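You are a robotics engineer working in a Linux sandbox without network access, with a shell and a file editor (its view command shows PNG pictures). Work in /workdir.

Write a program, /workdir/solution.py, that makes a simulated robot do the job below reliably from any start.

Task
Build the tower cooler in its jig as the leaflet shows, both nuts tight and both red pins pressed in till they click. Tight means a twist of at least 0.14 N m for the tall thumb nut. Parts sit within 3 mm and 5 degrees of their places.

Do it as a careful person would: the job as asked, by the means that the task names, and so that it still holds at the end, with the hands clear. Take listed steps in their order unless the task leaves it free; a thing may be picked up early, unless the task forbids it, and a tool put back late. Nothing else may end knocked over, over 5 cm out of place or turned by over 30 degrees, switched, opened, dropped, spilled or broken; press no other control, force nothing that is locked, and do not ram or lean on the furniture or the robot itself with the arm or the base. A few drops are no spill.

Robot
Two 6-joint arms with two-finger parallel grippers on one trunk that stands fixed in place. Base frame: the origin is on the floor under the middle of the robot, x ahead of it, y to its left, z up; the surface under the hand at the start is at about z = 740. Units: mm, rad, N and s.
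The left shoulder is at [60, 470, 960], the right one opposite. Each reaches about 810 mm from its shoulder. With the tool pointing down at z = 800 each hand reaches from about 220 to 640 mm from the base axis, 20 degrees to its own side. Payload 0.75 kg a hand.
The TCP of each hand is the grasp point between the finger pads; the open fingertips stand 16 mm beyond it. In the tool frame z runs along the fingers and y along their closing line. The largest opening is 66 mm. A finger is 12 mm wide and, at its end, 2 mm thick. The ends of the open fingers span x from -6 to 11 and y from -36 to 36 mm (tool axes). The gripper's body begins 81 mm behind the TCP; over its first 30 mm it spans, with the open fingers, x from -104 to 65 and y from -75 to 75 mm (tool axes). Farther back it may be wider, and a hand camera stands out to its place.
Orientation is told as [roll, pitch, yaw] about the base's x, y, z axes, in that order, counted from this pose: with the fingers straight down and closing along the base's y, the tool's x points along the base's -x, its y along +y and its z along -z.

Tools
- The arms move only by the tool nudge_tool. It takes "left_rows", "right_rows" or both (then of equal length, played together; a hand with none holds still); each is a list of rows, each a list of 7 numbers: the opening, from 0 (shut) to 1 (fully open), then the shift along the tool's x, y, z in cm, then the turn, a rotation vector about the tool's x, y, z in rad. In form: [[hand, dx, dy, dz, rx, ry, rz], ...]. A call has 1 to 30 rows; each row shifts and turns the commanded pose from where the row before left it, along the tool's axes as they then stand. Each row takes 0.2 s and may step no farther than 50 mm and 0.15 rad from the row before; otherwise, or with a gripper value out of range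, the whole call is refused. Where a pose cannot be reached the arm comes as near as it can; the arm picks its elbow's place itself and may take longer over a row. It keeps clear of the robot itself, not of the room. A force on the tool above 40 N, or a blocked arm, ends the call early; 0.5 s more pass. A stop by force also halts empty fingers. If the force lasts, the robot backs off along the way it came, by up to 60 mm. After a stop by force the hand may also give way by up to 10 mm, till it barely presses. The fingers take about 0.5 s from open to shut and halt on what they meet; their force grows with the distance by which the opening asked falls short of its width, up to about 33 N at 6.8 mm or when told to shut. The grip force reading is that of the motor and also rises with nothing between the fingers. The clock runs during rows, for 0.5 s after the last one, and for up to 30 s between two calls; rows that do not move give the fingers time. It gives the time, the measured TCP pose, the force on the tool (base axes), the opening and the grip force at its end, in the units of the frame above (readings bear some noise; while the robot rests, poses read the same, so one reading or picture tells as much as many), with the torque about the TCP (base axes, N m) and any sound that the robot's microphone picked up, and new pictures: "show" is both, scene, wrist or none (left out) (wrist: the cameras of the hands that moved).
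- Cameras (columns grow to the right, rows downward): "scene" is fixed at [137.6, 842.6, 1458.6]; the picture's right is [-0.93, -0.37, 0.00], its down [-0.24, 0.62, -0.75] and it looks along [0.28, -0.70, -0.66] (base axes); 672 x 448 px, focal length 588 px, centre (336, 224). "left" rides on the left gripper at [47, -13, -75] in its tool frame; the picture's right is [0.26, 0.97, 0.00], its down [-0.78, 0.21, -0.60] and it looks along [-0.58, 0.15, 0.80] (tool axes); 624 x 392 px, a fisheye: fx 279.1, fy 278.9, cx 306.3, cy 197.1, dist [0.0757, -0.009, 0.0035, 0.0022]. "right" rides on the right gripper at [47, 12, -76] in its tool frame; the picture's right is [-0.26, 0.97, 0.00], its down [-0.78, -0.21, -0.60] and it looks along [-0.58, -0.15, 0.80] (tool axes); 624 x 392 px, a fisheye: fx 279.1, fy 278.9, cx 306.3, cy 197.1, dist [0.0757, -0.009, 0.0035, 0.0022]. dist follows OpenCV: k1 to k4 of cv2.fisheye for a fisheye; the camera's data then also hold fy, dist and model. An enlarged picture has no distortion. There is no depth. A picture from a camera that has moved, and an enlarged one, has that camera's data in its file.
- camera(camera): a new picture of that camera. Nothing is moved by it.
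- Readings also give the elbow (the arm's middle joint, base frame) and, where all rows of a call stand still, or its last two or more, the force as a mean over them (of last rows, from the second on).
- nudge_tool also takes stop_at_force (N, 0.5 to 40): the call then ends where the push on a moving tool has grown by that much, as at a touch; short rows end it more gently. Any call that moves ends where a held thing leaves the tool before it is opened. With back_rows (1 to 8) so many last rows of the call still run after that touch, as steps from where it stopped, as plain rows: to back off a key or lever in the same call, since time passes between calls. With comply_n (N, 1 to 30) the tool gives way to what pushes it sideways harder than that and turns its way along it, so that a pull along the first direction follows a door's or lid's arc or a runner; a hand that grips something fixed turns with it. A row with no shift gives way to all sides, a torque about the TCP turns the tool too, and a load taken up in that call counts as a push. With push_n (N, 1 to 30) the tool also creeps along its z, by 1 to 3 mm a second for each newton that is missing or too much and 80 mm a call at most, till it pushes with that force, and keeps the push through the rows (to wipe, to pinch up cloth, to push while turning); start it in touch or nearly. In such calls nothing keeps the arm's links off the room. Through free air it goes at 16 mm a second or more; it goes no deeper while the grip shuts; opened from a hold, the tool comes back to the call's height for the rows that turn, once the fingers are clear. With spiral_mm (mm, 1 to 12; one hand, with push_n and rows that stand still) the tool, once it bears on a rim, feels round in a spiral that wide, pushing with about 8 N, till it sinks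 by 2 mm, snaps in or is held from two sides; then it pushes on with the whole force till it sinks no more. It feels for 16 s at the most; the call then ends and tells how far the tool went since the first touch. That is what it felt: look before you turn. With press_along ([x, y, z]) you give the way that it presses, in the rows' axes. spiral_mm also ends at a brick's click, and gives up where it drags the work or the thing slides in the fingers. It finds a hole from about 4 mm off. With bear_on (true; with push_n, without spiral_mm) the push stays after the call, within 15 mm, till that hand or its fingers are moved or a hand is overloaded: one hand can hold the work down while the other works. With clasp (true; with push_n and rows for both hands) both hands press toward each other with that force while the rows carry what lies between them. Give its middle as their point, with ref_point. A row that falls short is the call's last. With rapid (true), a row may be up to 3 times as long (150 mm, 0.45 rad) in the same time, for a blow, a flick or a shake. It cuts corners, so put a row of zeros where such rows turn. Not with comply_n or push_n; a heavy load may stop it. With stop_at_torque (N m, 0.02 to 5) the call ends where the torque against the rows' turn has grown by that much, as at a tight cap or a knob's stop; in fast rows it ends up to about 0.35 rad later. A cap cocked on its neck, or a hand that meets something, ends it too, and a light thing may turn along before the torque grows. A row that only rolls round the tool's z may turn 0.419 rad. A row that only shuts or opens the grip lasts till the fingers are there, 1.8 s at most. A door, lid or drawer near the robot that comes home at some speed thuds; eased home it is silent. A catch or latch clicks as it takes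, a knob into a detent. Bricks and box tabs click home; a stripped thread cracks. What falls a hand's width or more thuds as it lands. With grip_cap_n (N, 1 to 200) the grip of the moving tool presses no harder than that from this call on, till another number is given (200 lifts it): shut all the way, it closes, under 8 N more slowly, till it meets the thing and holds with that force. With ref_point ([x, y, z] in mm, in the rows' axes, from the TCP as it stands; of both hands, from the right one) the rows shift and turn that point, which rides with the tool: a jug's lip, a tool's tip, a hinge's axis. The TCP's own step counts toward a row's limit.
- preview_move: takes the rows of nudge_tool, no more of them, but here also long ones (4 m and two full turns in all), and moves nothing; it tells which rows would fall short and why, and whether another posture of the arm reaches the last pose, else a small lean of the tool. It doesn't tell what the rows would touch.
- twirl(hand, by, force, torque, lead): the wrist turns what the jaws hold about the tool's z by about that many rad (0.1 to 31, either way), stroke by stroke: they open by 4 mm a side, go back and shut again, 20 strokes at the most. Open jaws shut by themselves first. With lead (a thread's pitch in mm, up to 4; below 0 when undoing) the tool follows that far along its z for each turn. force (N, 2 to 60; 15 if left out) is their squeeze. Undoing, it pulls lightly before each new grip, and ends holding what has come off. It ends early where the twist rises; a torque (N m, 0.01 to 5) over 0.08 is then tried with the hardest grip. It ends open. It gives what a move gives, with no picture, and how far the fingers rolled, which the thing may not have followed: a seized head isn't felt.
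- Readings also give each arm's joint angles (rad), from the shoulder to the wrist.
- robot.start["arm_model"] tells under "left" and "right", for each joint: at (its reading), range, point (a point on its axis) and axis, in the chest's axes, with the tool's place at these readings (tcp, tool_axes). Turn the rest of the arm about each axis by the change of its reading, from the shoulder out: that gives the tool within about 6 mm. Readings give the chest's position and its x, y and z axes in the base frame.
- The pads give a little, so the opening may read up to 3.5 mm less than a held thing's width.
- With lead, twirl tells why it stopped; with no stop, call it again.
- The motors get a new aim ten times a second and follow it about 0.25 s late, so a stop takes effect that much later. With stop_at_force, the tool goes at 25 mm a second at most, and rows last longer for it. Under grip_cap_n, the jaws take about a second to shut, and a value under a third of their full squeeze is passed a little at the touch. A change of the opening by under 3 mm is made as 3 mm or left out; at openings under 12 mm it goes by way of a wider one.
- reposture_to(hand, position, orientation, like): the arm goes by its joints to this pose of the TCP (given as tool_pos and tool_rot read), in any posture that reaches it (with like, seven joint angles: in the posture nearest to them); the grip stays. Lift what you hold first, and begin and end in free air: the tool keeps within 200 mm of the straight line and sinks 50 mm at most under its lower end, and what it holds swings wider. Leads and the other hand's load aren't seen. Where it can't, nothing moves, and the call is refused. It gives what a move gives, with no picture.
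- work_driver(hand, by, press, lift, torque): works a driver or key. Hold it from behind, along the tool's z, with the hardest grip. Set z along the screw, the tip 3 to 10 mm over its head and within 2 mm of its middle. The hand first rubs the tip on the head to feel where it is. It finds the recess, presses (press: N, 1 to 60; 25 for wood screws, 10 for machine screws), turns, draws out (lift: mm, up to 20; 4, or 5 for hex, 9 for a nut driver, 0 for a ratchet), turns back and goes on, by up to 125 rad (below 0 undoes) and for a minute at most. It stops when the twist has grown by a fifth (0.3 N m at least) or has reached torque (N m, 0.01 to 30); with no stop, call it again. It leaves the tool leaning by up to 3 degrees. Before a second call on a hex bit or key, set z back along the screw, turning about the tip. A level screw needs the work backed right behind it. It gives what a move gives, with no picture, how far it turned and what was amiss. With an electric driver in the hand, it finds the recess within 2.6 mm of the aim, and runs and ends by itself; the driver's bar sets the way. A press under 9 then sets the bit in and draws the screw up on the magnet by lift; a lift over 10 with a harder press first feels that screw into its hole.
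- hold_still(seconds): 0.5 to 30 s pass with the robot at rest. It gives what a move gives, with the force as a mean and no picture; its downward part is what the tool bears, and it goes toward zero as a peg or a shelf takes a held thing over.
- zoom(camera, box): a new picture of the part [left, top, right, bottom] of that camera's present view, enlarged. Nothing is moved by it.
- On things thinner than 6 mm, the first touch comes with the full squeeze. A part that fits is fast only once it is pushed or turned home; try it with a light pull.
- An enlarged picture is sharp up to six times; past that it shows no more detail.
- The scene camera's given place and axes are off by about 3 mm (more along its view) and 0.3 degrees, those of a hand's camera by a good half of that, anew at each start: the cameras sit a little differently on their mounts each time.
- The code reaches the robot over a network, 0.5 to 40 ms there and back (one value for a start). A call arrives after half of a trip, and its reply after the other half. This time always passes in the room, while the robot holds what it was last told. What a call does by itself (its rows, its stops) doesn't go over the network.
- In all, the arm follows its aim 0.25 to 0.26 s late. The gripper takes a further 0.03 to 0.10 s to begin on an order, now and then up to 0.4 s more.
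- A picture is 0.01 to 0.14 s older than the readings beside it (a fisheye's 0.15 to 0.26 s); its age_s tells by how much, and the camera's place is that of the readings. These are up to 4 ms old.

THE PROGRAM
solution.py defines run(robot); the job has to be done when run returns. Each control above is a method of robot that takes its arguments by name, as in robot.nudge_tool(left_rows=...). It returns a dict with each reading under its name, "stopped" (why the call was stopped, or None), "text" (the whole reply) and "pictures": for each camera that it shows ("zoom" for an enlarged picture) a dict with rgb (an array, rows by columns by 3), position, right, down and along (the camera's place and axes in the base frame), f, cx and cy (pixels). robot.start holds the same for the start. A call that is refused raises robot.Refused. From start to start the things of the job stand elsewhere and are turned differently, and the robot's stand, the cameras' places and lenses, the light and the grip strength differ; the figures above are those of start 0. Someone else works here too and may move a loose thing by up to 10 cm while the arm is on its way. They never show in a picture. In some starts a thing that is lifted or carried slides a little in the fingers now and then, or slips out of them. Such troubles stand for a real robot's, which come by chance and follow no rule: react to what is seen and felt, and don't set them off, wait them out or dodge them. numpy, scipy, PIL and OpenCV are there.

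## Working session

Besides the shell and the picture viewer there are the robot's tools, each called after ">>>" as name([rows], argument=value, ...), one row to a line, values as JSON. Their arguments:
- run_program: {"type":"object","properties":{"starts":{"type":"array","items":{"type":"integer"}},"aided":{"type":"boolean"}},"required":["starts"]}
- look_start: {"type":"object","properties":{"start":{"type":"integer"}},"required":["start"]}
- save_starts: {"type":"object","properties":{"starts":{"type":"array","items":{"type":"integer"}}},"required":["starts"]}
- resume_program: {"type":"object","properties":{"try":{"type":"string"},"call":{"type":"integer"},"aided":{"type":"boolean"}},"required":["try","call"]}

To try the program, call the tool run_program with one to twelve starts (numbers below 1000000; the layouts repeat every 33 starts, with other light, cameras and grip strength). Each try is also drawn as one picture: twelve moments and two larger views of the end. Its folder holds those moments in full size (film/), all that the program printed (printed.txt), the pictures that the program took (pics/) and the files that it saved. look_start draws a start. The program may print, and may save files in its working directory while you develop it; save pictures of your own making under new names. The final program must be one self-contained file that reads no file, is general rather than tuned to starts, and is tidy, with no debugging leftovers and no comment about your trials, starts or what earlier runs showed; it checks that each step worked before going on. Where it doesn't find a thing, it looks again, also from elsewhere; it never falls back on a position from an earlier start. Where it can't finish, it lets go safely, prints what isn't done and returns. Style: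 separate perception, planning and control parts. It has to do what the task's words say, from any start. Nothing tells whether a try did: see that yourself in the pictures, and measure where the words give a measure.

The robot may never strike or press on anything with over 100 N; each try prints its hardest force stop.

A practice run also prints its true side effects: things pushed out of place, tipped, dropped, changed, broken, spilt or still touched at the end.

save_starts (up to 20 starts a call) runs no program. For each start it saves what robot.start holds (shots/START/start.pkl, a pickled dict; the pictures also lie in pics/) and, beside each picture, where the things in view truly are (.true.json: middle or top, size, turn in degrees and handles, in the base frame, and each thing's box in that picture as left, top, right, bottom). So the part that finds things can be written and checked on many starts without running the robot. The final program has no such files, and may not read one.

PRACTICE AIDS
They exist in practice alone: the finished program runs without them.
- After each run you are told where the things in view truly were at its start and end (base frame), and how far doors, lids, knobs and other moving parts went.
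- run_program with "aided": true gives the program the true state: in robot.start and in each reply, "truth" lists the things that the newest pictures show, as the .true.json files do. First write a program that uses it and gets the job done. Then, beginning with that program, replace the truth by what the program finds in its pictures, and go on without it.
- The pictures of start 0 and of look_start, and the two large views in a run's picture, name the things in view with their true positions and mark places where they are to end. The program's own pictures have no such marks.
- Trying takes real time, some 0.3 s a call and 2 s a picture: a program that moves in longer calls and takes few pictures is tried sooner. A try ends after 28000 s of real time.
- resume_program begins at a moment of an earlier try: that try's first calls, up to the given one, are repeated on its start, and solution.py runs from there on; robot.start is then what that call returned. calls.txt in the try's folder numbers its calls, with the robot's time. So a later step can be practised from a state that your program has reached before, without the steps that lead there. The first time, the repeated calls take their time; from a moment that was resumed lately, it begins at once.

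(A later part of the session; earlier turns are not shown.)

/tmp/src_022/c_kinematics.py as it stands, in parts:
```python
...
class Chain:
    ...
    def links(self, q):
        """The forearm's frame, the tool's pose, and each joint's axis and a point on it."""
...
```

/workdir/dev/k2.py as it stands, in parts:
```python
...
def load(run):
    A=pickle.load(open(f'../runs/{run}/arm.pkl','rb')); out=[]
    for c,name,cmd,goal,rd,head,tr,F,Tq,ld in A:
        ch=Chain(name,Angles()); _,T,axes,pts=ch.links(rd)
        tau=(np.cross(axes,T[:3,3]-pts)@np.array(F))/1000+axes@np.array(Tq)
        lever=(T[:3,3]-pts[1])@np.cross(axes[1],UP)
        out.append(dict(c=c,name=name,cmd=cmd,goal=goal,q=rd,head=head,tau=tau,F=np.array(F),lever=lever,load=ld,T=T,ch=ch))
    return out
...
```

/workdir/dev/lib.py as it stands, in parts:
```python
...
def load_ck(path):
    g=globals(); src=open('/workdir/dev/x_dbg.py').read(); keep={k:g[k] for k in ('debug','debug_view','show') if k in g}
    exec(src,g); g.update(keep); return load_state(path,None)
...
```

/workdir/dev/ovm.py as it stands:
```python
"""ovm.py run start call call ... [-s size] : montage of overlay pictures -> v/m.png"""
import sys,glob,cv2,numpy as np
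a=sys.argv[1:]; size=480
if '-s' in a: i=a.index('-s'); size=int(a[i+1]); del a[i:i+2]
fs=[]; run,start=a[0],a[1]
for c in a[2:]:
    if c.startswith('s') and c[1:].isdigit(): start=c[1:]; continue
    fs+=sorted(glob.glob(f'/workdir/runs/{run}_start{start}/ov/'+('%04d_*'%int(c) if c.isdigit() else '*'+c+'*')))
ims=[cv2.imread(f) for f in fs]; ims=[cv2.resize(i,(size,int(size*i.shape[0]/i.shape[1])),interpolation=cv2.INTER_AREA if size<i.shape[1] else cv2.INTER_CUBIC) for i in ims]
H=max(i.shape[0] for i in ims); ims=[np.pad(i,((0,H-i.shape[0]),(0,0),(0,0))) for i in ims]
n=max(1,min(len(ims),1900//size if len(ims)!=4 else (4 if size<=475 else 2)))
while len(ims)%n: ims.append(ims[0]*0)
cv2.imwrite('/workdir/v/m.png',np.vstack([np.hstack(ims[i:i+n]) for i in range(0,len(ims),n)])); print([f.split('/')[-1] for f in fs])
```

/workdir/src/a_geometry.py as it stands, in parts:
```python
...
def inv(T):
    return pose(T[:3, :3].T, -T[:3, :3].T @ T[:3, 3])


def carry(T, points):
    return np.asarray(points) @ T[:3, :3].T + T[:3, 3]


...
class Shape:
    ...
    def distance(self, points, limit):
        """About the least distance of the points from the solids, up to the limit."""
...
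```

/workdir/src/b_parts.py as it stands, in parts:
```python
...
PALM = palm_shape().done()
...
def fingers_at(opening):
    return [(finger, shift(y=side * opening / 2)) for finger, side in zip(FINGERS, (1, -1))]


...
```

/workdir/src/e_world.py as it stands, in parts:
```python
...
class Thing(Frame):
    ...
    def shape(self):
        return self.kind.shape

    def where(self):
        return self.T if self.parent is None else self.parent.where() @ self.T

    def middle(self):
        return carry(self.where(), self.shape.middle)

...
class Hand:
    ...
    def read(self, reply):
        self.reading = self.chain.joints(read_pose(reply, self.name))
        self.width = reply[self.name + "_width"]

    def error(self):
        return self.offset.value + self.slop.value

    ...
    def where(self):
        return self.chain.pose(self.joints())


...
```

View /workdir/v/m.png

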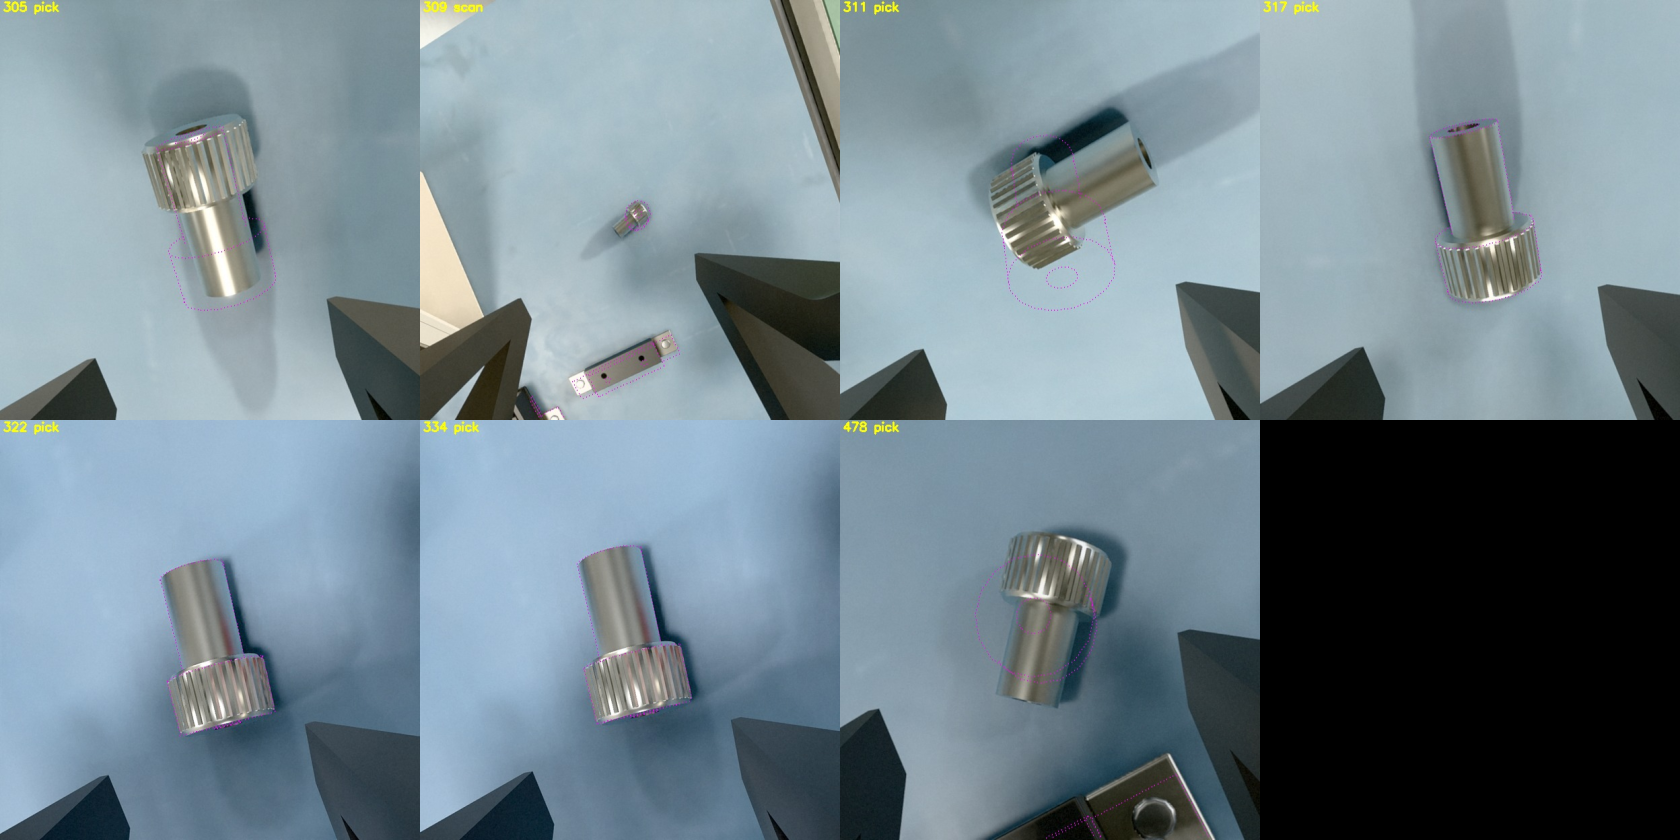

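```bash
cd /workdir; cat src/b_parts.py; cat src/c_kinematics.py
```

```text
# =====================================================================================
# The things of the job: their shapes, where they can be gripped and where they belong
# =====================================================================================

def twice(half):
    return Shape().add(half, pose()).add(half, pose(rot_z(np.pi)))


def comb(shape, slots, half_slot, half_length, y, z, bevel=(0.0, 0.0)):
    """Teeth along x, with slots between them whose mouths are bevelled."""
    sides = [-half_length, *(x + s * half_slot for x in slots for s in (-1, 1)), half_length]
    for a, b in zip(sides[::2], sides[1::2]):
        left = [(a + bevel[0], z[1]), (a, z[1] - bevel[1])] if a > -half_length and bevel[0] else [(a, z[1])]
        right = [(b, z[1] - bevel[1]), (b - bevel[0], z[1])] if b < half_length and bevel[0] else [(b, z[1])]
        shape.prism([(a, z[0]), (b, z[0]), *right, *left], 1, *y)
    return shape


PIPE_PLACES = (-16.0, 0.0, 16.0)
RACK_PLACES = (-37.0, 0.0, 37.0)
LEG, STUD, PEG, PIPE_LENGTH = 32.0, 56.0, 17.0, 109.0
PACK_HEIGHT, JIG_FLOOR, JIG_TOP = 8.65, 6.3, 46.7


def jig_shape():
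    half = Shape().prism([(66.2, JIG_FLOOR), (76.1, JIG_FLOOR), (76.1, 15.5), (69, 15.5), (66.2, 8)], 1, -16, 16)
    half.prism([(35.5, JIG_FLOOR), (42.1, JIG_FLOOR), (42.1, JIG_TOP), (37.1, JIG_TOP), (35.5, 42.3)], 0, -27, 27)
    comb(half, PIPE_PLACES, 3.25, 27, (20.5, 35.5), (JIG_FLOOR, JIG_TOP), (1.7, 2.9))
    return twice(half.box(11.6, (55, 76.7), (0, 2), open_below=True)).box(80, 55.1, (1.2, JIG_FLOOR - 0.1))


def rack_shape():
    half = comb(Shape().box(46.8, (35.6, 42), (4, 35.7)), RACK_PLACES, 4.0, 46.8, (20.5, 35.6), (4, 35.7))
    return twice(half.box(11.6, (45, 66.7), (0, 1.3), open_below=True)).box(49.8, 45, (0, 4))


def block_shape():
    half = Shape().box(11.6, (38.8, 60.5), (0, 1.3), open_below=True).ring((0, 21.4, 15.5), 3.0)
    return twice(half).box(12.5, 38.8, (0, 15.5))


def leaflet_shape():
    """The origin is the middle of the board's foot; it leans back along x."""
    board = Shape().box((0, 3), 215, (0, 380))
    return Shape().add(board, pose(rot_y(rad(28.5)))).box((0, 200), 215, (0, 3), drawn=False)


def base_shape():
    half = Shape().box((25.3, 66), 11.6, (0, 3.5)).rod((STUD, 0, 3.5), (STUD, 0, 30), 2.75).ring((STUD, 0, 31), 2.1)
    for y in (20, -20):
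        half.line((0, y, 0), (25.3, y, 0), (25.3, y, 9.2))
    block = twice(half).box(25.3, 20, (0, 9.2), drawn=False)
    return comb(block, PIPE_PLACES, 3.1, 25.3, (-20, 20), (9.2, 14.2), (1.0, 2.8))


def pipe_shape():
    bend = [(0, LEG - 11.2 * (1 - np.sin(a)), 14.2 - 11.2 * np.cos(a)) for a in np.linspace(0, np.pi / 2, 4)]
    half, path = Shape(), [(0, 0, 3), *bend, (0, LEG, 101.2)]
    for a, b in zip(path, path[1:]):
        half.rod(a, b, 2.85)
    return twice(half.rod(path[-1], (0, LEG, PIPE_LENGTH), 2.85, 0.8))


def bridge_shape():
    half = Shape().box((46, 66), 11.9, (0, 10.6)).ring((STUD, 0, 15.5), 3.55)
    return twice(half).box(66, 14.8, (10.6, 15.5)).box(20.9, 14, (15.5, 35.7))


def nut_shape():
    shape = Shape().rod((0, 0, 0), (0, 0, 20), 7).rod((0, 0, 20.5), (0, 0, 32.6), 11)
    for z, radius in ((0, 7), (0, 3.2), (20.5, 11), (32.6, 11), (33, 3.2)):
        shape.ring((0, 0, z), radius)
    return shape


def plate_shape(height, hole):
    shape = Shape().box(25, 45, (0, height))
    for x, y in itertools.product(PIPE_PLACES, (-LEG, LEG)):
        shape.ring((x, y, height), hole)
    return shape


def cover_shape():
    half = Shape().ring((PEG, 0, 8), 2.85)
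    for y in (-15, 15):
        half.rod((PEG, y, 8), (PEG, y, 13), 2.45).rod((PEG, y, 13), (PEG, y, 16), 2.45, 1.0)
    return plate_shape(8.0, 3.55).add(twice(half), pose())


def fan_shape():
    """The lip points along -x."""
    shape = Shape().box(7.4, 30, (0, 60.3)).box((-25.9, 7.4), 22.3, (60.6, 63.7)).box((0.5, 7.4), 14, (63.7, 81.5))
    for y in (-15.1, 0, 15.1):
        shape.ring((-16.5, y, 63.7), 2.9)
    return shape.ring((-7.4, 0, 30), 28.2, (1, 0, 0), 32).ring((7.4, 0, 30), 28.2, (1, 0, 0), 32)


def pin_shape():
    shape = Shape().rod((0, 0, 0), (0, 0, 2.7), 0.9, 2.35).rod((0, 0, 2.7), (0, 0, 9.5), 2.35)
    shape.rod((0, 0, 9.5), (0, 0, 20.7), 7.05).rod((0, 0, 20.7), (0, 0, 22.7), 7.05, 5.55)
    return shape.ring((0, 0, 9.5), 7.05).ring((0, 0, 22.7), 5.55)


FINGER_TIP, FULL_OPENING = 16.0, 66.0
CAMERA_PLACES = ((47.0, 12.5, -75.5), (47.0, -12.5, -75.5))


def finger_shape():
    """The finger on the tool's +y side, shut: solids between cross sections (z, x limits, y limits)."""
    sections = [(FINGER_TIP, (-5.3, 5.3), (0, 2)), (-30, (-20, 17.5), (3.3, 22.3)), (-45, (-25, 28), (4.5, 24.7)),
                (-58, (-26, 25), (5.5, 25.3)), (-58.1, (-20, 20), (6, 25.3)), (-72, (-20, 20), (6.5, 25.3))]
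    corners = [[(x, y, z) for x in xs for y in ys] for z, xs, ys in sections]
    return Shape().hull(corners[0] + corners[1]).hull(sum(corners[1:4], [])).hull(corners[4] + corners[5])


def palm_shape():
    """The rest of the gripper: rail, camera, bracket and wrist."""
    shape = Shape().box(20, 75, (-96, -73)).box((-27, 33), 75, (-102, -96)).box((20, 42), 18, (-92, -80))
    shape.box((41, 66), 24, (-93, -70)).box((-106, 0), 24, (-150, -98))
    return shape.rod((0, 0, -100), (0, 0, -135), 30).rod((0, 0, -135), (0, 0, -235), 42)


FINGERS = [finger_shape().done(), Shape().add(finger_shape(), np.diag([1.0, -1, 1, 1])).done()]
PALM = palm_shape().done()
FOREARM = Shape().rod((0, 0, 0), (0, 0, 300), 40).done()


def fingers_at(opening):
    return [(finger, shift(y=side * opening / 2)) for finger, side in zip(FINGERS, (1, -1))]


class Grip:
    """The tool's pose in a part's axes, the width between the pads, and how little it is liked."""

    def __init__(self, T, width, cost):
        self.T, self.width, self.cost = T, width, cost


def grips(spot, closing, width, leans, bite=0.0, cost=0.0, down=(0, 0, -1.0)):
    """Grips that lean by these degrees about the closing line.

    The fingertips end `bite` beyond the spot; without one, their lower corners are level with it."""
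    found, closing, down = [], np.array(closing, float), np.array(down, float)
    for lean in rad(np.array(leans, float)):
        z = rot_vec(closing * lean) @ down
        tip = spot + (bite * z if bite else -5.5 * abs(np.sin(lean)) * down)
        for y in (closing, -closing):
            found.append(Grip(pose(np.c_[np.cross(y, z), y, z], tip - FINGER_TIP * z), width, cost))
    return found


class Kind:
    """`turns` counts the turns about z that leave the shape as it was; `rests` are its poses on a table, the usual one first."""

    def __init__(self, name, shape, count=1, turns=2, rests=(pose(),), holds=(), pitch=3.5):
        self.name, self.shape, self.count = name, shape.done(pitch), count
        self.rests = [shift(z=-carry(rest, self.shape.corners)[:, 2].min()) @ rest for rest in rests]
        self.twins = np.array([pose(rot_z(2 * np.pi * k / turns)) for k in range(turns)])
        self.round = turns > 2
        self.foot = self.shape.cloud[self.shape.cloud[:, 2] < 12][::3]
        self.grips = [Grip(grip.T, grip.width, grip.cost + self.blindness(grip)) for grip in holds]

    def blindness(self, grip):
        """How badly the hand's camera sees the held part: its foot hidden by the fingers, or a round one end on."""
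        hidden = [np.any([finger.hides(carry(inv(U), eye), carry(inv(grip.T @ U), self.foot), 1.0)
                          for finger, U in fingers_at(grip.width)], axis=0) for eye in CAMERA_PLACES]
        aside = np.arccos(abs(unit(carry(grip.T, CAMERA_PLACES[0]) - self.shape.middle)[2]))
        return 8 * np.mean(hidden) ** 2 + 12 * self.round * np.exp(-(aside / rad(32)) ** 2)

    def __repr__(self):
        return self.name


UPRIGHT, LYING, ON_SIDE, OVERTURNED = pose(), pose(rot_y(rad(90))), pose(rot_x(rad(90))), pose(rot_x(np.pi))
X_LINE, Y_LINE, Z_LINE = np.eye(3)
LEANS = (0, -7, 7, -14, 14, -21, 21, -28, 28, -35, 35, -42, 42)
PLATE_GRIPS = [g for y in (0, -12, 12) for g in grips((0, y, 1.2), X_LINE, 50, LEANS, cost=abs(y) / 8)]

NUT_HEAD, FAN_HOLE = 22.0, shift(-16.5, 0, 60.6)

JIG = Kind("jig", jig_shape())
RACK = Kind("pipe rack", rack_shape())
BLOCK = Kind("pin block", block_shape())
LEAFLET = Kind("leaflet", leaflet_shape(), turns=1, pitch=12)
BASE = Kind("base", base_shape(), rests=(UPRIGHT, ON_SIDE), holds=[
    *(g for y in (0, -6, 6, -11, 11) for g in grips((0, y, 5.5), X_LINE, 50.6, LEANS, cost=abs(y) / 8)),
    *grips((0, 0, 2), Y_LINE, 40, LEANS, cost=1)])
PIPE = Kind("heat pipe", pipe_shape(), 3, rests=(LYING,), holds=(
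    grips((0, LEG, 86), Y_LINE, 6, (*LEANS, -49, 49), bite=6)
    + [g for z in (85, 70) for g in grips((0, LEG, z), Y_LINE, 6, (-60, -52, -45, 45, 52, 60), 0.3, 4.0)]))
BRIDGE = Kind("bridge", bridge_shape(), rests=(UPRIGHT, ON_SIDE, OVERTURNED), holds=[
    *(g for z in (22, 27) for g in grips((0, 0, z), X_LINE, 42, LEANS, cost=(z - 22) / 8)),
    *grips((0, 0, 26), X_LINE, 42, (-135, -120, -90, 90, 120, 135), 6, 2), *grips((0, 0, 22), Y_LINE, 28, LEANS, cost=1)])
NUT = Kind("thumb nut", nut_shape(), 2, 24, (LYING, UPRIGHT, OVERTURNED), holds=(
    grips((0, 0, 26.5), Y_LINE, NUT_HEAD, range(0, 136, 5), bite=5) + grips((0, 0, 30), Y_LINE, NUT_HEAD, range(10, 35, 3), 3.5, 1.0)
    + grips((0, 0, 16.5), Z_LINE, 33, [0], 4, 1.0, X_LINE)))
COPPER_PACK = Kind("copper pack", plate_shape(8.4, 3.35), 2, holds=PLATE_GRIPS)
ALUMINIUM_PACK = Kind("aluminium pack", plate_shape(8.4, 3.35), 5, holds=PLATE_GRIPS)
COVER = Kind("cover", cover_shape(), holds=PLATE_GRIPS)
FAN = Kind("fan", fan_shape(), 2, 1, (UPRIGHT, LYING, pose(rot_y(rad(-73))), ON_SIDE, inv(ON_SIDE)), (
    grips((4, 0, 66.5), X_LINE, 7, LEANS) + grips((4, 0, 66.5), Y_LINE, 28, LEANS, cost=1)
    + grips((4, 0, 73), Y_LINE, 28, (-60, -50, 50, 60), 0.3, 3)))
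PIN = Kind("red pin", pin_shape(), 2, 24, (LYING, OVERTURNED), grips((0, 0, 16), Y_LINE, 14, range(0, 136, 5), bite=2.5), 2.5)
FIXTURES = (JIG, RACK, BLOCK, LEAFLET)
PLATES = (COPPER_PACK, ALUMINIUM_PACK, COVER)
PARTS = (BASE, PIPE, BRIDGE, NUT, *PLATES, FAN, PIN)


class Seat:
    """Where a part is brought to in the jig (T), and where it ends (home).

    It first meets its `guide` `entry` above T, and may be let go `short` above T, to slide down. A nut
    or pin then has `travel` to go. A fan comes from `aside`, with its foot tilted away from the fins."""

    def __init__(self, kind, guide, x, z, entry, short=0.0, travel=0.0, yaw=0.0, aside=0.0):
        self.kind, self.guide, self.entry, self.short, self.travel, self.aside = kind, guide, entry, short, travel, aside
        self.home = pose(rot_z(yaw), (x, 0, z))
        self.T = shift(z=travel) @ self.home
        if kind is FAN:
            self.T = self.home @ FAN_HOLE @ pose(rot_y(rad(-3))) @ inv(FAN_HOLE)
        self.mouth = (self.T @ FAN_HOLE if kind is FAN else self.T)[:3, 3] + entry * UP

    def covers(self, other):
        """Whether this part locks the other one, which till then only stands or hangs in its place."""
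        same_side = self.home[0, 3] * other.home[0, 3] > 0
        return self.kind is BRIDGE and other.kind is PIPE or self.kind is PIN and other.kind is FAN and same_side


def leaflet_steps():
    """The seats in the leaflet's order."""
    base, pipes, bridge, packs = 7.4, 16.6, 12.0, 47.5
    tips, cover = pipes + PIPE_LENGTH, packs + 7 * PACK_HEIGHT
    plates = [COPPER_PACK] * 2 + [ALUMINIUM_PACK] * 5 + [COVER]
    return [Seat(BASE, None, 0, base, JIG_TOP - base, 6),
            *(Seat(PIPE, None, x, pipes, JIG_TOP - pipes, 6) for x in PIPE_PLACES[::-1]),
            Seat(BRIDGE, BASE, 0, bridge, 26.5, 14),
            *(Seat(NUT, BASE, x, bridge + 15, 5.5, travel=6.3) for x in (-STUD, STUD)),
            *(Seat(kind, PIPE, 0, z, tips - z, min(20, cover - z)) for kind, z in zip(plates, packs + PACK_HEIGHT * np.arange(8))),
            *(Seat(FAN, COVER, side * (PEG - FAN_HOLE[0, 3]), cover + 8 - FAN_HOLE[2, 3], 8, yaw=yaw, aside=side * 5)
              for side, yaw in ((1, 0), (-1, np.pi))),
            *(Seat(PIN, COVER, side * PEG, cover + 1.6, 6.5, travel=3) for side in (1, -1))]


# =====================================================================================
# Kinematics of one arm
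# =====================================================================================

POINTING_DOWN = np.diag([-1.0, 1, -1])


def read_pose(reply, hand):
    R = Rotation.from_euler("xyz", reply[hand + "_tool_rot"]).as_matrix() @ POINTING_DOWN
    return pose(R, reply[hand + "_tool_pos"])


def camera_pose(picture):
    u, _, v = np.linalg.svd(np.array([picture["right"], picture["down"], picture["along"]]).T)
    return pose(u @ v, picture["position"])


class Chain:
    """Shoulder, elbow and a spherical wrist, always in the posture with the elbow up."""

    UPPER, CRANK, FORE, HAND = np.hypot(300, 60), np.arctan2(60, 300), 300.0, 200.0
    REACH = 599.0
    LOW = np.array([-2.9, -1.7, 0.2, -2.75, 0.2, -3.0])
    HIGH = np.array([2.9, 1.2, 2.8, 2.75, 2.12, 3.0])

    def __init__(self, hand, offset):
        self.side, self.offset = 1 if hand == "right" else -1, offset
        self.shoulder = np.array([60.0, -470.0 * self.side, 960.0])

    def links(self, q):
        """The forearm's frame, the tool's pose, and each joint's axis and a point on it."""
        s = self.side
        swing = rot_z(s * q[0])
        elbow = self.shoulder + swing @ rot_y(q[1]) @ (60.0, 0, 300.0)
        fore = swing @ rot_y(q[1] + q[2])
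        wrist = elbow + self.FORE * fore[:, 2]
        rolled = fore @ rot_z(s * q[3])
        R = rolled @ rot_y(q[4]) @ rot_z(s * q[5])
        axes = [s * UP, swing[:, 1], swing[:, 1], s * fore[:, 2], rolled[:, 1], s * R[:, 2]]
        points = [self.shoulder, self.shoulder, elbow, wrist, wrist, wrist]
        return pose(fore, elbow), pose(R, wrist + self.HAND * R[:, 2]), np.array(axes), np.array(points)

    def pose(self, q):
        return self.links(q)[1]

    def slopes(self, q):
        """The tool's step, in its own axes, for a turn of each joint."""
        _, T, axes, points = self.links(q)
        return np.c_[np.cross(axes, T[:3, 3] - points) @ T[:3, :3], axes @ T[:3, :3]].T

    def span(self, T):
        return np.linalg.norm(T[..., :3, 3] - self.HAND * T[..., :3, 2] - self.shoulder, axis=-1)

    def joints(self, T, reach=605.5):
        """The angles for one pose or an array of them; a wrist beyond the reach is drawn in."""
        x, y, z = np.moveaxis(T[..., :3, 3] - self.HAND * T[..., :3, 2] - self.shoulder, -1, 0)
        d = np.clip(self.span(T), 50, reach)
        swing = np.arctan2(y, x)
        lift = np.arctan2(np.hypot(x, y), z) - self.CRANK - np.arccos(
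            (self.UPPER ** 2 + d * d - self.FORE ** 2) / (2 * self.UPPER * d))
        bend = self.CRANK + np.arccos((d * d - self.UPPER ** 2 - self.FORE ** 2) / (2 * self.UPPER * self.FORE))
        ca, sa, cp, sp = np.cos(swing), np.sin(swing), np.cos(lift + bend), np.sin(lift + bend)
        fore = np.stack([ca * cp, sa * cp, -sp, -sa, ca, 0 * ca, ca * sp, sa * sp, cp], -1)
        M = fore.reshape(*fore.shape[:-1], 3, 3) @ T[..., :3, :3]
        return np.stack([self.side * swing, lift, bend, self.side * np.arctan2(M[..., 1, 2], M[..., 0, 2]),
                         np.arccos(np.clip(M[..., 2, 2], -1, 1)),
                         self.side * np.arctan2(M[..., 2, 1], -M[..., 2, 0])], -1)

    def strain(self, T):
        """How awkward the posture is: 0 when easy, infinite out of reach."""
        q, spare = self.joints(T) - self.offset.value, self.REACH - self.span(T)
        room = np.minimum(q - self.LOW, self.HIGH - q)
        cost = (np.maximum(1 - room / 0.3, 0) ** 2).sum(-1) * 2 + np.maximum(1 - spare / 30, 0) ** 3 * 6
        return np.where((room.min(-1) > 0) & (spare > 0), cost + 0.25 * q[..., 3] ** 2, np.inf)
```

```bash
cd /workdir; cat > /tmp/r.py <<'E'
exec(open('/workdir/dev/lib.py').read())
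job=load_ck('/workdir/runs/024_start1/ck_06.pkl'); w=job.world
A=pickle.load(open('/workdir/runs/024_start1/arm.pkl','rb'))
hand=w.hands[1]
for a in A:
    if 321<=a[0]<=326 or 335<=a[0]<=338:
        q=a[4]+hand.error(); fore,T,_,_=hand.chain.links(q)
        out=[]
        for t in w.things:
            c=carry(t.where(),t.shape.cloud)
            d=[PALM.distance(carry(inv(T),c),30),min(s.distance(carry(inv(T@U),c),30) for s,U in fingers_at(38))]
            if min(d)<15: out.append((t.kind.name,t.middle().round(),np.round(d,1)))
            if d[0]<8 and a[0] in(324,337):
                p=carry(inv(T),c); ds=[PALM.distance(x[None],30) for x in p]; print('   nearest in tool axes',p[np.argmin(ds)])
        print(a[0],T[:3,3],np.degrees(q).round(),a[7],a[8],out)
E
python3 /tmp/r.py; ls runs/024_start1/film | head -20
```

```text
321 [ 393.56 -182.28  809.24] [ 52.  39.  86. -26.  72. -16.] [-0.1, 0.1, 2.2] [-0.11, 0.05, -0.1] [('heat pipe', array([ 445., -100.,  811.]), array([16.7, 13.1]))]
323 [ 400.34 -190.98  785.07] [ 51.  44.  83. -27.  74. -16.] [-3.7, -4.0, 3.5] [0.22, -0.12, 0.05] [('heat pipe', array([ 445., -100.,  811.]), array([ 2.9, 11.5])), ('heat pipe', array([ 461., -100.,  811.]), array([ 6.4, 22.2])), ('heat pipe', array([ 477., -100.,  811.]), array([14.3, 30. ]))]
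   nearest in tool axes [-22.87 -53.62 -92.45]
   nearest in tool axes [-26.48 -69.   -89.9 ]
324 [ 403.38 -191.2   783.53] [ 51.  44.  84. -27.  73. -16.] [0.0, 2.6, 10.7] [0.41, -0.44, 0.05] [('heat pipe', array([ 445., -100.,  811.]), array([ 2.9, 10.9])), ('heat pipe', array([ 461., -100.,  811.]), array([ 6.1, 20.5])), ('heat pipe', array([ 477., -100.,  811.]), array([13.1, 30. ]))]
325 [ 405.23 -190.77  782.03] [ 50.  44.  84. -28.  72. -15.] [-3.3, 2.1, 17.7] [0.83, -1.03, 0.22] [('heat pipe', array([ 445., -100.,  811.]), array([ 2.7, 10.7])), ('heat pipe', array([ 461., -100.,  811.]), array([ 5.4, 19.6])), ('heat pipe', array([ 477., -100.,  811.]), array([11.9, 30. ])), ('thumb nut', array([ 404., -223.,  751.]), array([30. , 13.1]))]
326 [ 405.63 -191.17  781.83] [ 50.  44.  84. -28.  72. -15.] [-5.5, 0.5, 20.0] [0.93, -1.14, 0.3] [('heat pipe', array([ 445., -100.,  811.]), array([ 2.2, 11. ])), ('heat pipe', array([ 461., -100.,  811.]), array([ 4.8, 19.5])), ('heat pipe', array([ 477., -100.,  811.]), array([11.3, 30. ])), ('thumb nut', array([ 404., -223.,  751.]), array([30. , 12.6]))]
335 [ 397.11 -188.94  781.47] [ 53.  44.  86. -32.  72. -10.] [-2.6, -4.0, 1.4] [0.09, 0.01, 0.04] [('heat pipe', array([ 445., -100.,  811.]), array([ 1.2, 13.8])), ('heat pipe', array([ 461., -100.,  811.]), array([ 7.9, 28.2]))]
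336 [ 399.84 -191.2   776.26] [ 53.  44.  86. -32.  71.  -9.] [-0.1, 1.9, 2.3] [-0.02, -0.04, -0.02] [('heat pipe', array([ 445., -100.,  811.]), array([ 0.7, 13.7])), ('heat pipe', array([ 461., -100.,  811.]), array([ 7.4, 27.2])), ('thumb nut', array([ 404., -223.,  751.]), array([30. , 12.5]))]
   nearest in tool axes [-21.8  -67.02 -95.91]
337 [ 401.77 -193.3   773.04] [ 53.  44.  87. -33.  70.  -8.] [-1.8, 1.9, 8.9] [0.42, -0.59, 0.11] [('heat pipe', array([ 445., -100.,  811.]), array([ 0.1, 14.9])), ('heat pipe', array([ 461., -100.,  811.]), array([ 8. , 27.3])), ('thumb nut', array([ 404., -223.,  751.]), array([30. ,  8.9]))]
338 [ 401.97 -193.61  772.94] [ 53.  44.  87. -34.  70.  -8.] [-2.7, 1.5, 9.8] [0.53, -0.7, 0.2] [('heat pipe', array([ 445., -100.,  811.]), array([-0.2, 15. ])), ('heat pipe', array([ 461., -100.,  811.]), array([ 7.7, 27.3])), ('thumb nut', array([ 404., -223.,  751.]), array([30. ,  8.6]))]
00_0s.png
01_44s.png
02_99s.png
03_143s.png
04_199s.png
05_275s.png
06_426s.png
07_587s.png
08_761s.png
09_891s.png
10_1041s.png
11_1179s.png
```

```bash
cd /workdir; dev/lg 024 16 | sed -n '/CHECKPOINT 17/,$p' | grep "pushed\|poke\|seated fit\|TROUBLE\|MOVE\|pick fit" | cut -c1-100 | head -50; for s in 2 5; do dev/lg 024 $s | sed -n '/CHECKPOINT 18/,$p' | grep "pushed\|poke\|seated fit\|TROUBLE\|MOVE\|pick fit" | cut -c1-100; done
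```

```text
[940 1481] seated fit 0.65 467 [-0.1 -0.2 -1.1 -0. 0.7 0. ]
[940 1481] MOVE red pin [337.66 -40.3 747.05] left direct 8.0 lean 47.0 45.0
[943 1492] pick fit red pin 0.52 214 [ 5. -0.1 1. -2.8 -12.9 0.2]
[970 1518] seated fit 0.58 80 [-1.3 -0.8 0.8 -0.1 -6.1 -0.1]
[972 1523] seated fit 0.51 70 [ 0.4 -0.3 3.2 0.5 -5.5 -0.6]
[972 1523] poke left 27.999999999999996
[974 1526] pick fit red pin 0.53 102 [-1.4 -0.4 -1.3 -0.8 2.6 -1.1]
[980 1532] pushed 8 [-3.23 3.58 18.68] [ 2.1 -1.9 11.3] 0
[981 1533] pushed 14 [-4.63 5.2 18.89] [ 1.5 -0.5 14.2] 0
[982 1534] pushed 20 [-5.02 5.41 18.9 ] [ 6.5 -4.6 17. ] 0
[983 1535] pushed 25 [-7.7 7.58 15.07] [ 1.3 -0.4 15.5] 0
[984 1536] pushed 29 [-7.72 7.34 14.86] [ 6.3 -4.7 22.1] 0
[985 1537] pushed 33 [-7.94 7.43 14.75] [ 6.3 -4.8 24.7] 0
[987 1540] TROUBLE Mishap('the pin has not clicked')
[990 1541] seated fit 0.61 96 [-2. -0.8 2.7 1.4 1.5 -0.4]
[990 1541] poke left 27.999999999999996
[992 1543] pick fit red pin 0.64 104 [-0.2 0.1 -0.8 -0.2 0.1 -0. ]
[998 1548] pushed 8 [-5.43 4.28 20.8 ] [ 2.7 -2.8 13. ] 0
[999 1550] pushed 14 [-6.31 5.32 21.12] [ 0.4 -1.6 12.7] 0
[1000 1551] pushed 20 [-7.1 6.14 21.04] [ 0.7 -0.7 15.9] 0
[1001 1552] pushed 25 [-8.09 7.17 21.26] [ 0.9 -0.7 18.9] 0
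[1002 1553] pushed 29 [-9.18 7.88 21.28] [ 5.4 -4. 22.8] 0
[1003 1554] pushed 33 [-10.37 8.9 21.2 ] [ 0.3 0.5 24.7] 0
[1005 1556] TROUBLE Mishap('the pin has not clicked')
[1008 1558] seated fit 0.59 97 [-1.1 0.3 2.5 1.5 2.1 -0.1]
[1008 1558] poke left 27.999999999999996
[1010 1560] pick fit red pin 0.65 109 [-0.1 0. -0.4 -0.5 0. -0.2]
[1017 1566] pushed 8 [-6.9 6.59 20.13] [-4.2 3.1 6.1] 0
[1018 1568] pushed 14 [-7.34 7.72 11.37] [ 4.7 -3.1 11.8] 0
[1019 1569] pushed 20 [-7.17 7.59 11.06] [ 3.4 -3.8 18.1] 0
[1020 1570] pushed 25 [-7.48 7.98 10.96] [ 1. -0.2 19.8] 0
[1021 1571] pushed 29 [-7.95 8.1 10.99] [ 1.2 -0.5 23.1] 0
[1022 1572] pushed 33 [-9.26 9.32 10.5 ] [ 0.5 1.6 25.6] 0
[1024 1574] TROUBLE Mishap('the pin has not clicked')
[1027 1576] seated fit 0.63 96 [ 0.9 0.6 3.6 0.2 1.7 -0.2]
[1027 1576] poke left 27.999999999999996
[1029 1582] pick fit red pin 0.58 117 [ 0.3 -0.4 -0.4 -0.7 -0.3 -0.4]
[1035 1588] pushed 8 [-4.01 6. 20.31] [ 3.8 -4. 12.5] 0
[1036 1589] pushed 14 [-5.6 7.55 20.21] [-1.9 2.1 13.5] 0
[1037 1590] pushed 20 [-6.48 8.27 20.42] [ 0.8 -0.8 16.2] 0
[1038 1591] pushed 25 [-6.69 8.37 20.32] [ 5.1 -4.4 18.8] 0
[1039 1592] pushed 29 [-8.28 9.9 20.44] [ 3.8 -0.3 22.1] 0
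[1040 1593] pushed 33 [-8.58 10.2 20.35] [ 3.5 -2.1 23.9] 0
[1042 1595] TROUBLE Mishap('the pin has not clicked')
[1045 1597] seated fit 0.59 99 [ 1.8 -0.2 4.4 -1.3 2.5 -0.1]
[1045 1597] poke left 27.999999999999996
[1047 1599] pick fit red pin 0.59 117 [ 0.1 -0.2 -0.4 -0.2 -0.5 -0.1]
[1053 1605] pushed 8 [-5.15 5.13 17.98] [ 3.6 -2.4 12.5] 0
[1054 1606] pushed 14 [-8.59 7.57 9.35] [ 1.5 -0.7 9.9] 0
[1055 1607] pushed 20 [-9.91 8.37 7.46] [-0.4 1.1 19.1] 0
[1345 1544] seated fit 0.68 500 [-0.2 -1.1 -2.6 -0.3 2. -0.2]
[1345 1544] MOVE red pin [ 580.06 -123.79 747.05] right direct 7.5 lean 30.0 60.0
[1347 1547] pick fit red pin 0.82 236 [ 0. -0.1 0.1 0.8 -0. -0. ]
[1375 1578] seated fit 0.81 90 [ 0.5 -0. 4. 1.4 -2.4 0.4]
[1375 1578] poke right 7.999999999999981
[1377 1582] pick fit red pin 0.79 116 [-0.5 -0. 0.3 0.1 -0.1 -0.7]
[1384 1589] pushed 8 [ 2.8 -6.63 14.33] [ 4.3 0.8 11.8] 0
[1385 1590] pushed 14 [ 3.23 -8.23 13.62] [ 0.9 -0.8 11.7] 0
[1386 1591] pushed 20 [ 3.13 -8.33 13.52] [ 3.4 1.3 15.3] 0
[1387 1592] pushed 25 [ 3.13 -8.53 13.31] [ 1.7 0.2 16.1] 0
[1388 1593] pushed 29 [ 3.23 -8.83 13.1 ] [ 4.3 3.6 19.9] 0
[1389 1594] pushed 33 [ 3.03 -9.23 12.9 ] [ 5.6 3.1 21.1] 0
[1391 1596] TROUBLE Mishap('the pin has not clicked')
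[1394 1598] seated fit 0.86 99 [ 0.6 -0.1 3.4 -1. -2. 1.1]
[1394 1598] poke right 7.999999999999981
[1396 1600] pick fit red pin 0.78 117 [-0.2 0.1 -0.5 -0.1 -0.2 -0.2]
[1403 1606] pushed 8 [-2.33 -2.62 15.22] [-4.5 -4.8 6.6] 0
[1404 1607] pushed 14 [-2.33 -3.22 14.22] [-0.2 0.9 10.8] 0
[1405 1608] pushed 20 [-2.43 -3.12 12.91] [ 0.3 0.8 14. ] 1
[1408 1610] seated fit 0.87 96 [ 0. -0.3 0.1 -3.1 -1.9 0.3]
[842 1032] seated fit 0.74 184 [-1.2 -1.2 -0.9 -0.2 3. -0.3]
[842 1032] MOVE red pin [ 447.55 -463.41 747.04] right direct 6.0 lean 45.0 45.0
[845 1042] pick fit red pin 0.8 230 [ 0. -1.8 2.6 0.9 0. 0. ]
[868 1067] seated fit 0.85 95 [0.5 0.3 4.4 2. 1.7 0. ]
[868 1067] poke right 15.999999999999995
[870 1071] pick fit red pin 0.85 116 [-0.2 0.2 -0.1 0.1 0.2 -0.2]
[877 1077] pushed 8 [-6.3 -0.17 15.71] [0.1 0.6 8.7] 0
[878 1078] pushed 14 [-9.97 0.71 13.22] [ 0.6 2.1 13.1] 0
[879 1079] pushed 20 [-11.08 0.4 12.58] [ 1.7 3.7 17.4] 0
[880 1080] pushed 25 [-11.5 0.41 12.45] [-1.4 -1.9 17.2] 0
[881 1082] pushed 29 [-11.8 0.68 12.32] [ 2.6 2.2 22.1] 0
[882 1083] pushed 33 [-12.19 0.57 12.21] [ 4.2 5. 23.2] 0
[884 1085] TROUBLE Mishap('the pin has not clicked')
[887 1086] seated fit 0.75 97 [-0.2 0. 3.6 -1.7 2.6 0.2]
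[887 1086] poke right 15.999999999999995
[889 1088] pick fit red pin 0.79 116 [ 0.3 0.2 -0.5 -0.4 0. 0.6]
[896 1094] pushed 8 [-6.03 -3.29 12.37] [-3. -5.7 4.8] 1
[899 1097] seated fit 0.78 97 [ 0.4 0. 0.3 -3.4 1.5 0.4]
```

```bash
cd /workdir; dev/lg 024 2 | sed -n '/^\[1377/,/^\[1386/p' | cut -c1-90; dev/lg 024 5 | sed -n '/^\[870/,/^\[879/p' | cut -c1-90;  dev/lg 024 16 | sed -n '/^\[974/,/^\[982/p' | cut -c1-90; for s in 0 1 4 9 10 17; do dev/lg 024 $s | grep "poke\|pushed" | cut -c1-70 | tr '\n' ' '; echo; done
```

```text
[1377 1582] jig fit 0.49 285 [459.81 -46.6 740.05]
[1377 1582] pick fit red pin 0.79 116 [-0.5 -0. 0.3 0.1 -0.1 -0.7]
[1378 1584] eased [1.16 2.49 3.15] 1.1
[1379 1585] eased [1.5 2.89 3.75] 2.0
[1380 1585] eased [ 0.78 0.98 -1.78] 1.4
[1381 1586] eased [ 1.52 -1.02 -2. ] 2.1
[1382 1587] eased [ 1.65 -1.72 -1.7 ] 3.8
[1383 1588] eased [ 3.36 -2.22 0.5 ] 8.7
[1384 1589] pushed 8 [ 2.8 -6.63 14.33] [ 4.3 0.8 11.8] 0
[1385 1590] pushed 14 [ 3.23 -8.23 13.62] [ 0.9 -0.8 11.7] 0
[1386 1591] pushed 20 [ 3.13 -8.33 13.52] [ 3.4 1.3 15.3] 0
[870 1071] jig fit 0.54 210 [456.31 -3.06 740.45]
[870 1071] pick fit red pin 0.85 116 [-0.2 0.2 -0.1 0.1 0.2 -0.2]
[871 1072] eased [-0.45 -0.88 -0.67] 2.1
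[872 1073] eased [-0.02 -0.03 0. ] 2.1
[873 1074] eased [-0.6 -0.17 -0.82] 1.8
[874 1074] eased [-0.05 0.45 0.16] 1.7
[875 1075] eased [-0.22 0.49 -0.7 ] 0.7
[876 1076] eased [0.14 0.94 1.2 ] 6.2
[877 1077] pushed 8 [-6.3 -0.17 15.71] [0.1 0.6 8.7] 0
[878 1078] pushed 14 [-9.97 0.71 13.22] [ 0.6 2.1 13.1] 0
[879 1079] pushed 20 [-11.08 0.4 12.58] [ 1.7 3.7 17.4] 0
[974 1526] jig fit 0.41 196 [508.78 3.56 740.11]
[974 1526] pick fit red pin 0.53 102 [-1.4 -0.4 -1.3 -0.8 2.6 -1.1]
[975 1528] eased [-0.44 -0.62 1.28] 2.2
[976 1528] eased [-0.01 -0.87 1.36] 2.5
[977 1529] eased [-0.15 -0.37 0.29] 1.8
[978 1530] eased [ 0.42 -0.8 0.39] 2.0
[979 1531] eased [ 1.26 -1.77 1.05] 11.0
[980 1532] pushed 8 [-3.23 3.58 18.68] [ 2.1 -1.9 11.3] 0
[981 1533] pushed 14 [-4.63 5.2 18.89] [ 1.5 -0.5 14.2] 0
[982 1534] pushed 20 [-5.02 5.41 18.9 ] [ 6.5 -4.6 17. ] 0
[918 1205] poke left 11.999999999999988 [928 1222] pushed 8 [-1.71 2.09 14.12] [-2.5 3. 6.9] 0 [929 1223] pushed 14 [-2.01 2.69 13.8 ] [ 3.6 -3. 13.2] 0 [930 1224] pushed 20 [-2.91 4.09 10.48] [ 1.7 -2.2 13.9] 1 [968 1272] poke left 7.999999999999981 [977 1287] pushed 8 [-2.91 1.05 14.93] [-0.8 -0.7 8.3] 0 [978 1288] pushed 14 [-3.9 2.86 11.7 ] [-1.3 1.3 10.5] 1 
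[934 1162] poke right 0.0 [943 1172] pushed 8 [ 0.9 -0.69 14.73] [1.6 2.5 9.1] 1 
[825 1045] poke right 4.000000000000042 [836 1060] pushed 8 [-0.83 -0.13 15.48] [0.3 0.5 7.3] 0 [837 1061] pushed 14 [-1.03 -0.33 14.68] [ 2.7 2.6 14.1] 0 [838 1062] pushed 20 [-1.42 -0.91 11.28] [ 2.8 3.2 12.2] 1 [889 1125] poke right 0.0 [899 1138] pushed 8 [ 1.23 0.94 15.99] [ 4.7 4.8 13.5] 0 [900 1140] pushed 14 [ 0.74 0.84 15.89] [ 0.7 1.8 13.2] 0 [901 1141] pushed 20 [-1.76 -0.62 12.31] [ 2.7 4.3 13.3] 1 
[960 1202] poke right 4.000000000000042 [969 1216] pushed 8 [-1.03 -0.15 16.13] [ 3.2 2.7 11.5] 0 [970 1217] pushed 14 [-1.33 -0.45 15.83] [ 1.7 0.1 13.5] 0 [971 1218] pushed 20 [-3.01 -2.14 12.51] [ 2.1 1.8 13. ] 1 [1001 1249] poke right 0.0 [1010 1259] pushed 8 [ 1.42 -0.63 14.95] [1.4 1.2 7.9] 0 [1011 1260] pushed 14 [ 0.93 -0.43 13.94] [1.4 1.4 8.3] 0 [1012 1262] pushed 20 [ 0.53 -0.22 11.83] [ 3.8 3.9 16.6] 1 
[791 1012] poke right 19.999999999999993 [801 1023] pushed 8 [-3.22 -3.1 14.49] [ 1.3 1.4 10.7] 0 [802 1024] pushed 14 [-5.32 -4.61 11.32] [ 2.9 1.6 10.3] 1 
[845 1092] poke left 0.0 [856 1110] pushed 8 [ 1.8 -0.1 17.08] [ 1.1 -1.5 10.5] 0 [857 1111] pushed 14 [ 1.7 0.39 16.38] [ 1.8 -1.6 13.7] 0 [858 1112] pushed 20 [ 0.3 1.28 12.78] [ 1.6 -0.2 11.9] 1 [911 1181] poke left 0.0 [920 1191] pushed 8 [ 0.68 1.12 16.31] [ 0.9 -0.6 11.8] 0 [921 1192] pushed 14 [-1.11 2. 14.11] [ 1.2 -1.4 9.3] 0 [922 1193] pushed 20 [-1.41 2.09 12.33] [ 0.4 -1.8 11.4] 1 
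```

```bash
cd /workdir; dev/lg 024 10 | sed -n '/CHECKPOINT 18/,/^\[955/p' | grep -v "jig fit\|guide\|eased" | cut -c1-120 | head -60;  python3 dev/ovm.py 024 16 972 974 1008 1045 s10 851 853 855 856 -s 420
```

```text
[808 1030] CHECKPOINT 18 call 808 cpu 92 wall 1479
[809 1030] seated fit 0.71 500 [ 0.2 -0.3 -2.6 -0.1 0.5 0. ]
[809 1030] MOVE red pin [ 516.91 -274.46 747.05] right relay 6.4 lean 20.0 110.0
[811 1038] widely 0.52 0.6
[811 1038] pick fit red pin 0.6 246 [ 0.4 3.6 0.2 3. -3.6 0.5]
[817 1044] gripped 11.9 21.8 [ 1.2 1.2 0.8 -0.1 0.1 0. ]
[819 1044] load fit 0.62 85 [ 0. -1.2 -0.1 0.1 4.1 0.7]
[828 1060] MOVE red pin [309.69 -37.44 747.05] right direct 6.2 lean 45.0 45.0
[831 1068] widely 0.42 0.52
[831 1068] pick fit red pin 0.52 217 [ 4.7 0.6 2.6 -1.1 -13.2 -1.7]
[838 1074] gripped 12.2 21.3 [ 0.5 0.8 1.1 -0. -0.1 -0.2]
[841 1082] load fit 0.51 61 [ 0.5 0.2 -0.5 -0.3 -2.2 0.9]
[845 1085] load fit 0.51 62 [ 0.4 0. -0.5 0.1 -1. 0.2]
[847 1087] at [-0.31 -0.81 10.1 ] [ 0.28 0.17 -0.08] [1.5 1.6 1.5] 11.9
[848 1088] at [-0.4 -0.76 7.32] [ 0.2 0.17 -0.16] [-0.3 -0.5 1.3] 11.9
[849 1088] at [0.35 0.29 3.8 ] [-0.16 -0.49 0.25] [1.9 1.4 1.3] 11.9
[850 1089] at [0.9 0.27 0.24] [-0.05 -0.64 -0.36] [4.2 0.8 7.7] 11.9
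[851 1089] load fit 0.75 38 [ 0.2 -0.1 -0.3 -0.3 -1.1 -0. ]
[851 1089] at [ 2. -0.71 -0.98] [-0.15 0.62 -0.5 ] [4.2 0.8 7.7] 11.9
[854 1092] seated fit 0.65 93 [-1.7 0.4 -0.7 -1.2 -0.9 0.1]
[856 1096] seated fit 0.62 70 [-6.8 1.5 1.9 1.9 10.8 -0. ]
[856 1096] TROUBLE Mishap('the red pin does not sit in its place')
[859 1099] seated fit 0.72 500 [ 0.4 -0.1 -0.7 -0.1 1.2 -0.1]
[859 1099] MOVE red pin [446.1 -9.65 862.68] right direct 7.7 lean 39.0 50.0
[861 1104] pick fit red pin 0.52 110 [ 0.2 -0.6 -1.1 -0.9 -0.4 -0.6]
[867 1109] gripped 11.9 22.1 [-0.4 0.2 -0.9 -0.2 -0.1 0.4]
[870 1111] widely 0.27 0.69
[870 1111] load fit 0.69 34 [-4.3 0.5 -2.6 1.4 26.8 -7.1]
[874 1116] load fit 0.76 38 [ 0.5 0.1 -0.6 0.1 -1. -0.7]
[876 1118] at [-0.27 -0.11 11.82] [ 0.07 -0.26 0.15] [1.2 0.9 1.9] 11.9
[877 1118] at [ 0.25 -0.53 6.51] [ 0.04 -0.04 -0.22] [-1.2 -1.3 1. ] 11.9
[878 1119] at [ 0.94 -0.58 2.41] [ 0.04 -0.05 -0.38] [1.9 1.5 1.8] 11.9
[879 1120] at [ 1.1 -0.49 -2.09] [-0.31 -0.03 0. ] [3.2 2.1 1.6] 11.9
[880 1121] at [ 0.47 -0.37 -3.29] [-0.16 0.04 -0.04] [-3.2 -4.5 1.9] 11.9
[881 1122] at [ 0.62 -0.02 -3.3 ] [-0.27 0.03 -0.09] [1.5 0.5 2.4] 11.9
[882 1122] at [ 0.93 1.59 -3.67] [-0.41 -0.44 -0.27] [ 3.6 -0.1 11.5] 11.9
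[887 1126] load fit 0.66 39 [ 0.2 0.1 -0.3 0.1 -0.2 -0. ]
[889 1128] at [ 0.29 0.07 11.57] [-0.14 -0.24 -0.04] [1.2 0.9 1.1] 11.9
[890 1129] at [0. 0.11 8.05] [-0.24 -0.25 -0.01] [1.7 0.5 1.6] 11.9
[891 1130] at [ 0.46 -0.29 4.32] [-0.25 -0.03 0.06] [0.8 1.8 1.7] 11.9
[892 1130] at [ 0.25 -0.61 0.52] [-0.04 -0.08 -0.05] [-1.4 -1.8 3.9] 11.9
[893 1131] at [ 1.04 -0.04 -2.08] [-0.14 -0.14 0.02] [-0.5 -1.1 4.2] 11.9
[894 1131] load fit 0.82 30 [-0.1 0. 0.1 -0.1 -0.1 0.4]
[894 1131] at [ 2.57 -1.44 -3.04] [-0.35 0.04 0.26] [-0.5 -1.1 4.2] 11.9
[897 1134] seated fit 0.67 103 [-6.2 -2. -0.2 -1.5 2.7 -0.3]
[899 1138] seated fit 0.57 74 [-6.8 0.1 10.2 3.4 -2.7 3.2]
[899 1138] TROUBLE Mishap('the red pin does not sit in its place')
[902 1140] seated fit 0.74 500 [-0.1 -0.1 0.8 -0.1 2.1 0.2]
[902 1140] MOVE red pin [448.77 -11.15 871.26] right direct 3.0 lean 17.0 20.0
[904 1147] pick fit red pin 0.51 116 [-0.9 -0.1 -5.4 -0.2 1.3 -0.7]
[910 1153] gripped 12.2 22.0 [-0.6 -0.5 -0. 0. -0. 0.2]
[913 1156] widely 0.52 0.67
[913 1156] load fit 0.67 59 [-6.1 0. 1.6 -0.7 18.9 -1.3]
[917 1160] load fit 0.71 61 [-0.1 -0.1 0.2 -0.2 0.1 -0.3]
[919 1162] at [-3.91 -6.76 10.74] [-0.35 -0.33 -0.1 ] [-1.2 -1.1 0.9] 12.2
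[920 1162] at [-4.58 -6.44 2.9 ] [-0.13 -0.06 -0.12] [0.9 2.4 7.3] 12.2
[921 1163] at [-4.75 -6.67 6.5 ] [-0.13 -0.07 0.06] [-2.7 -2.2 -0.5] 12.2
[922 1164] at [-5.73 -6.23 3.43] [ 0.27 -0.09 0.06] [-0.2 -2.4 1.6] 12.2
[923 1165] at [-4.64 -4.47 2.36] [-0.04 -0.48 0.1 ] [-0.5 0. 12. ] 11.9
[924 1168] rubbed 2
['0972_seated2.jpg', '0974_pick3.jpg', '1008_seated6.jpg', '1045_seated0.jpg', '0851_over8.jpg', '0856_seated0.jpg']
```

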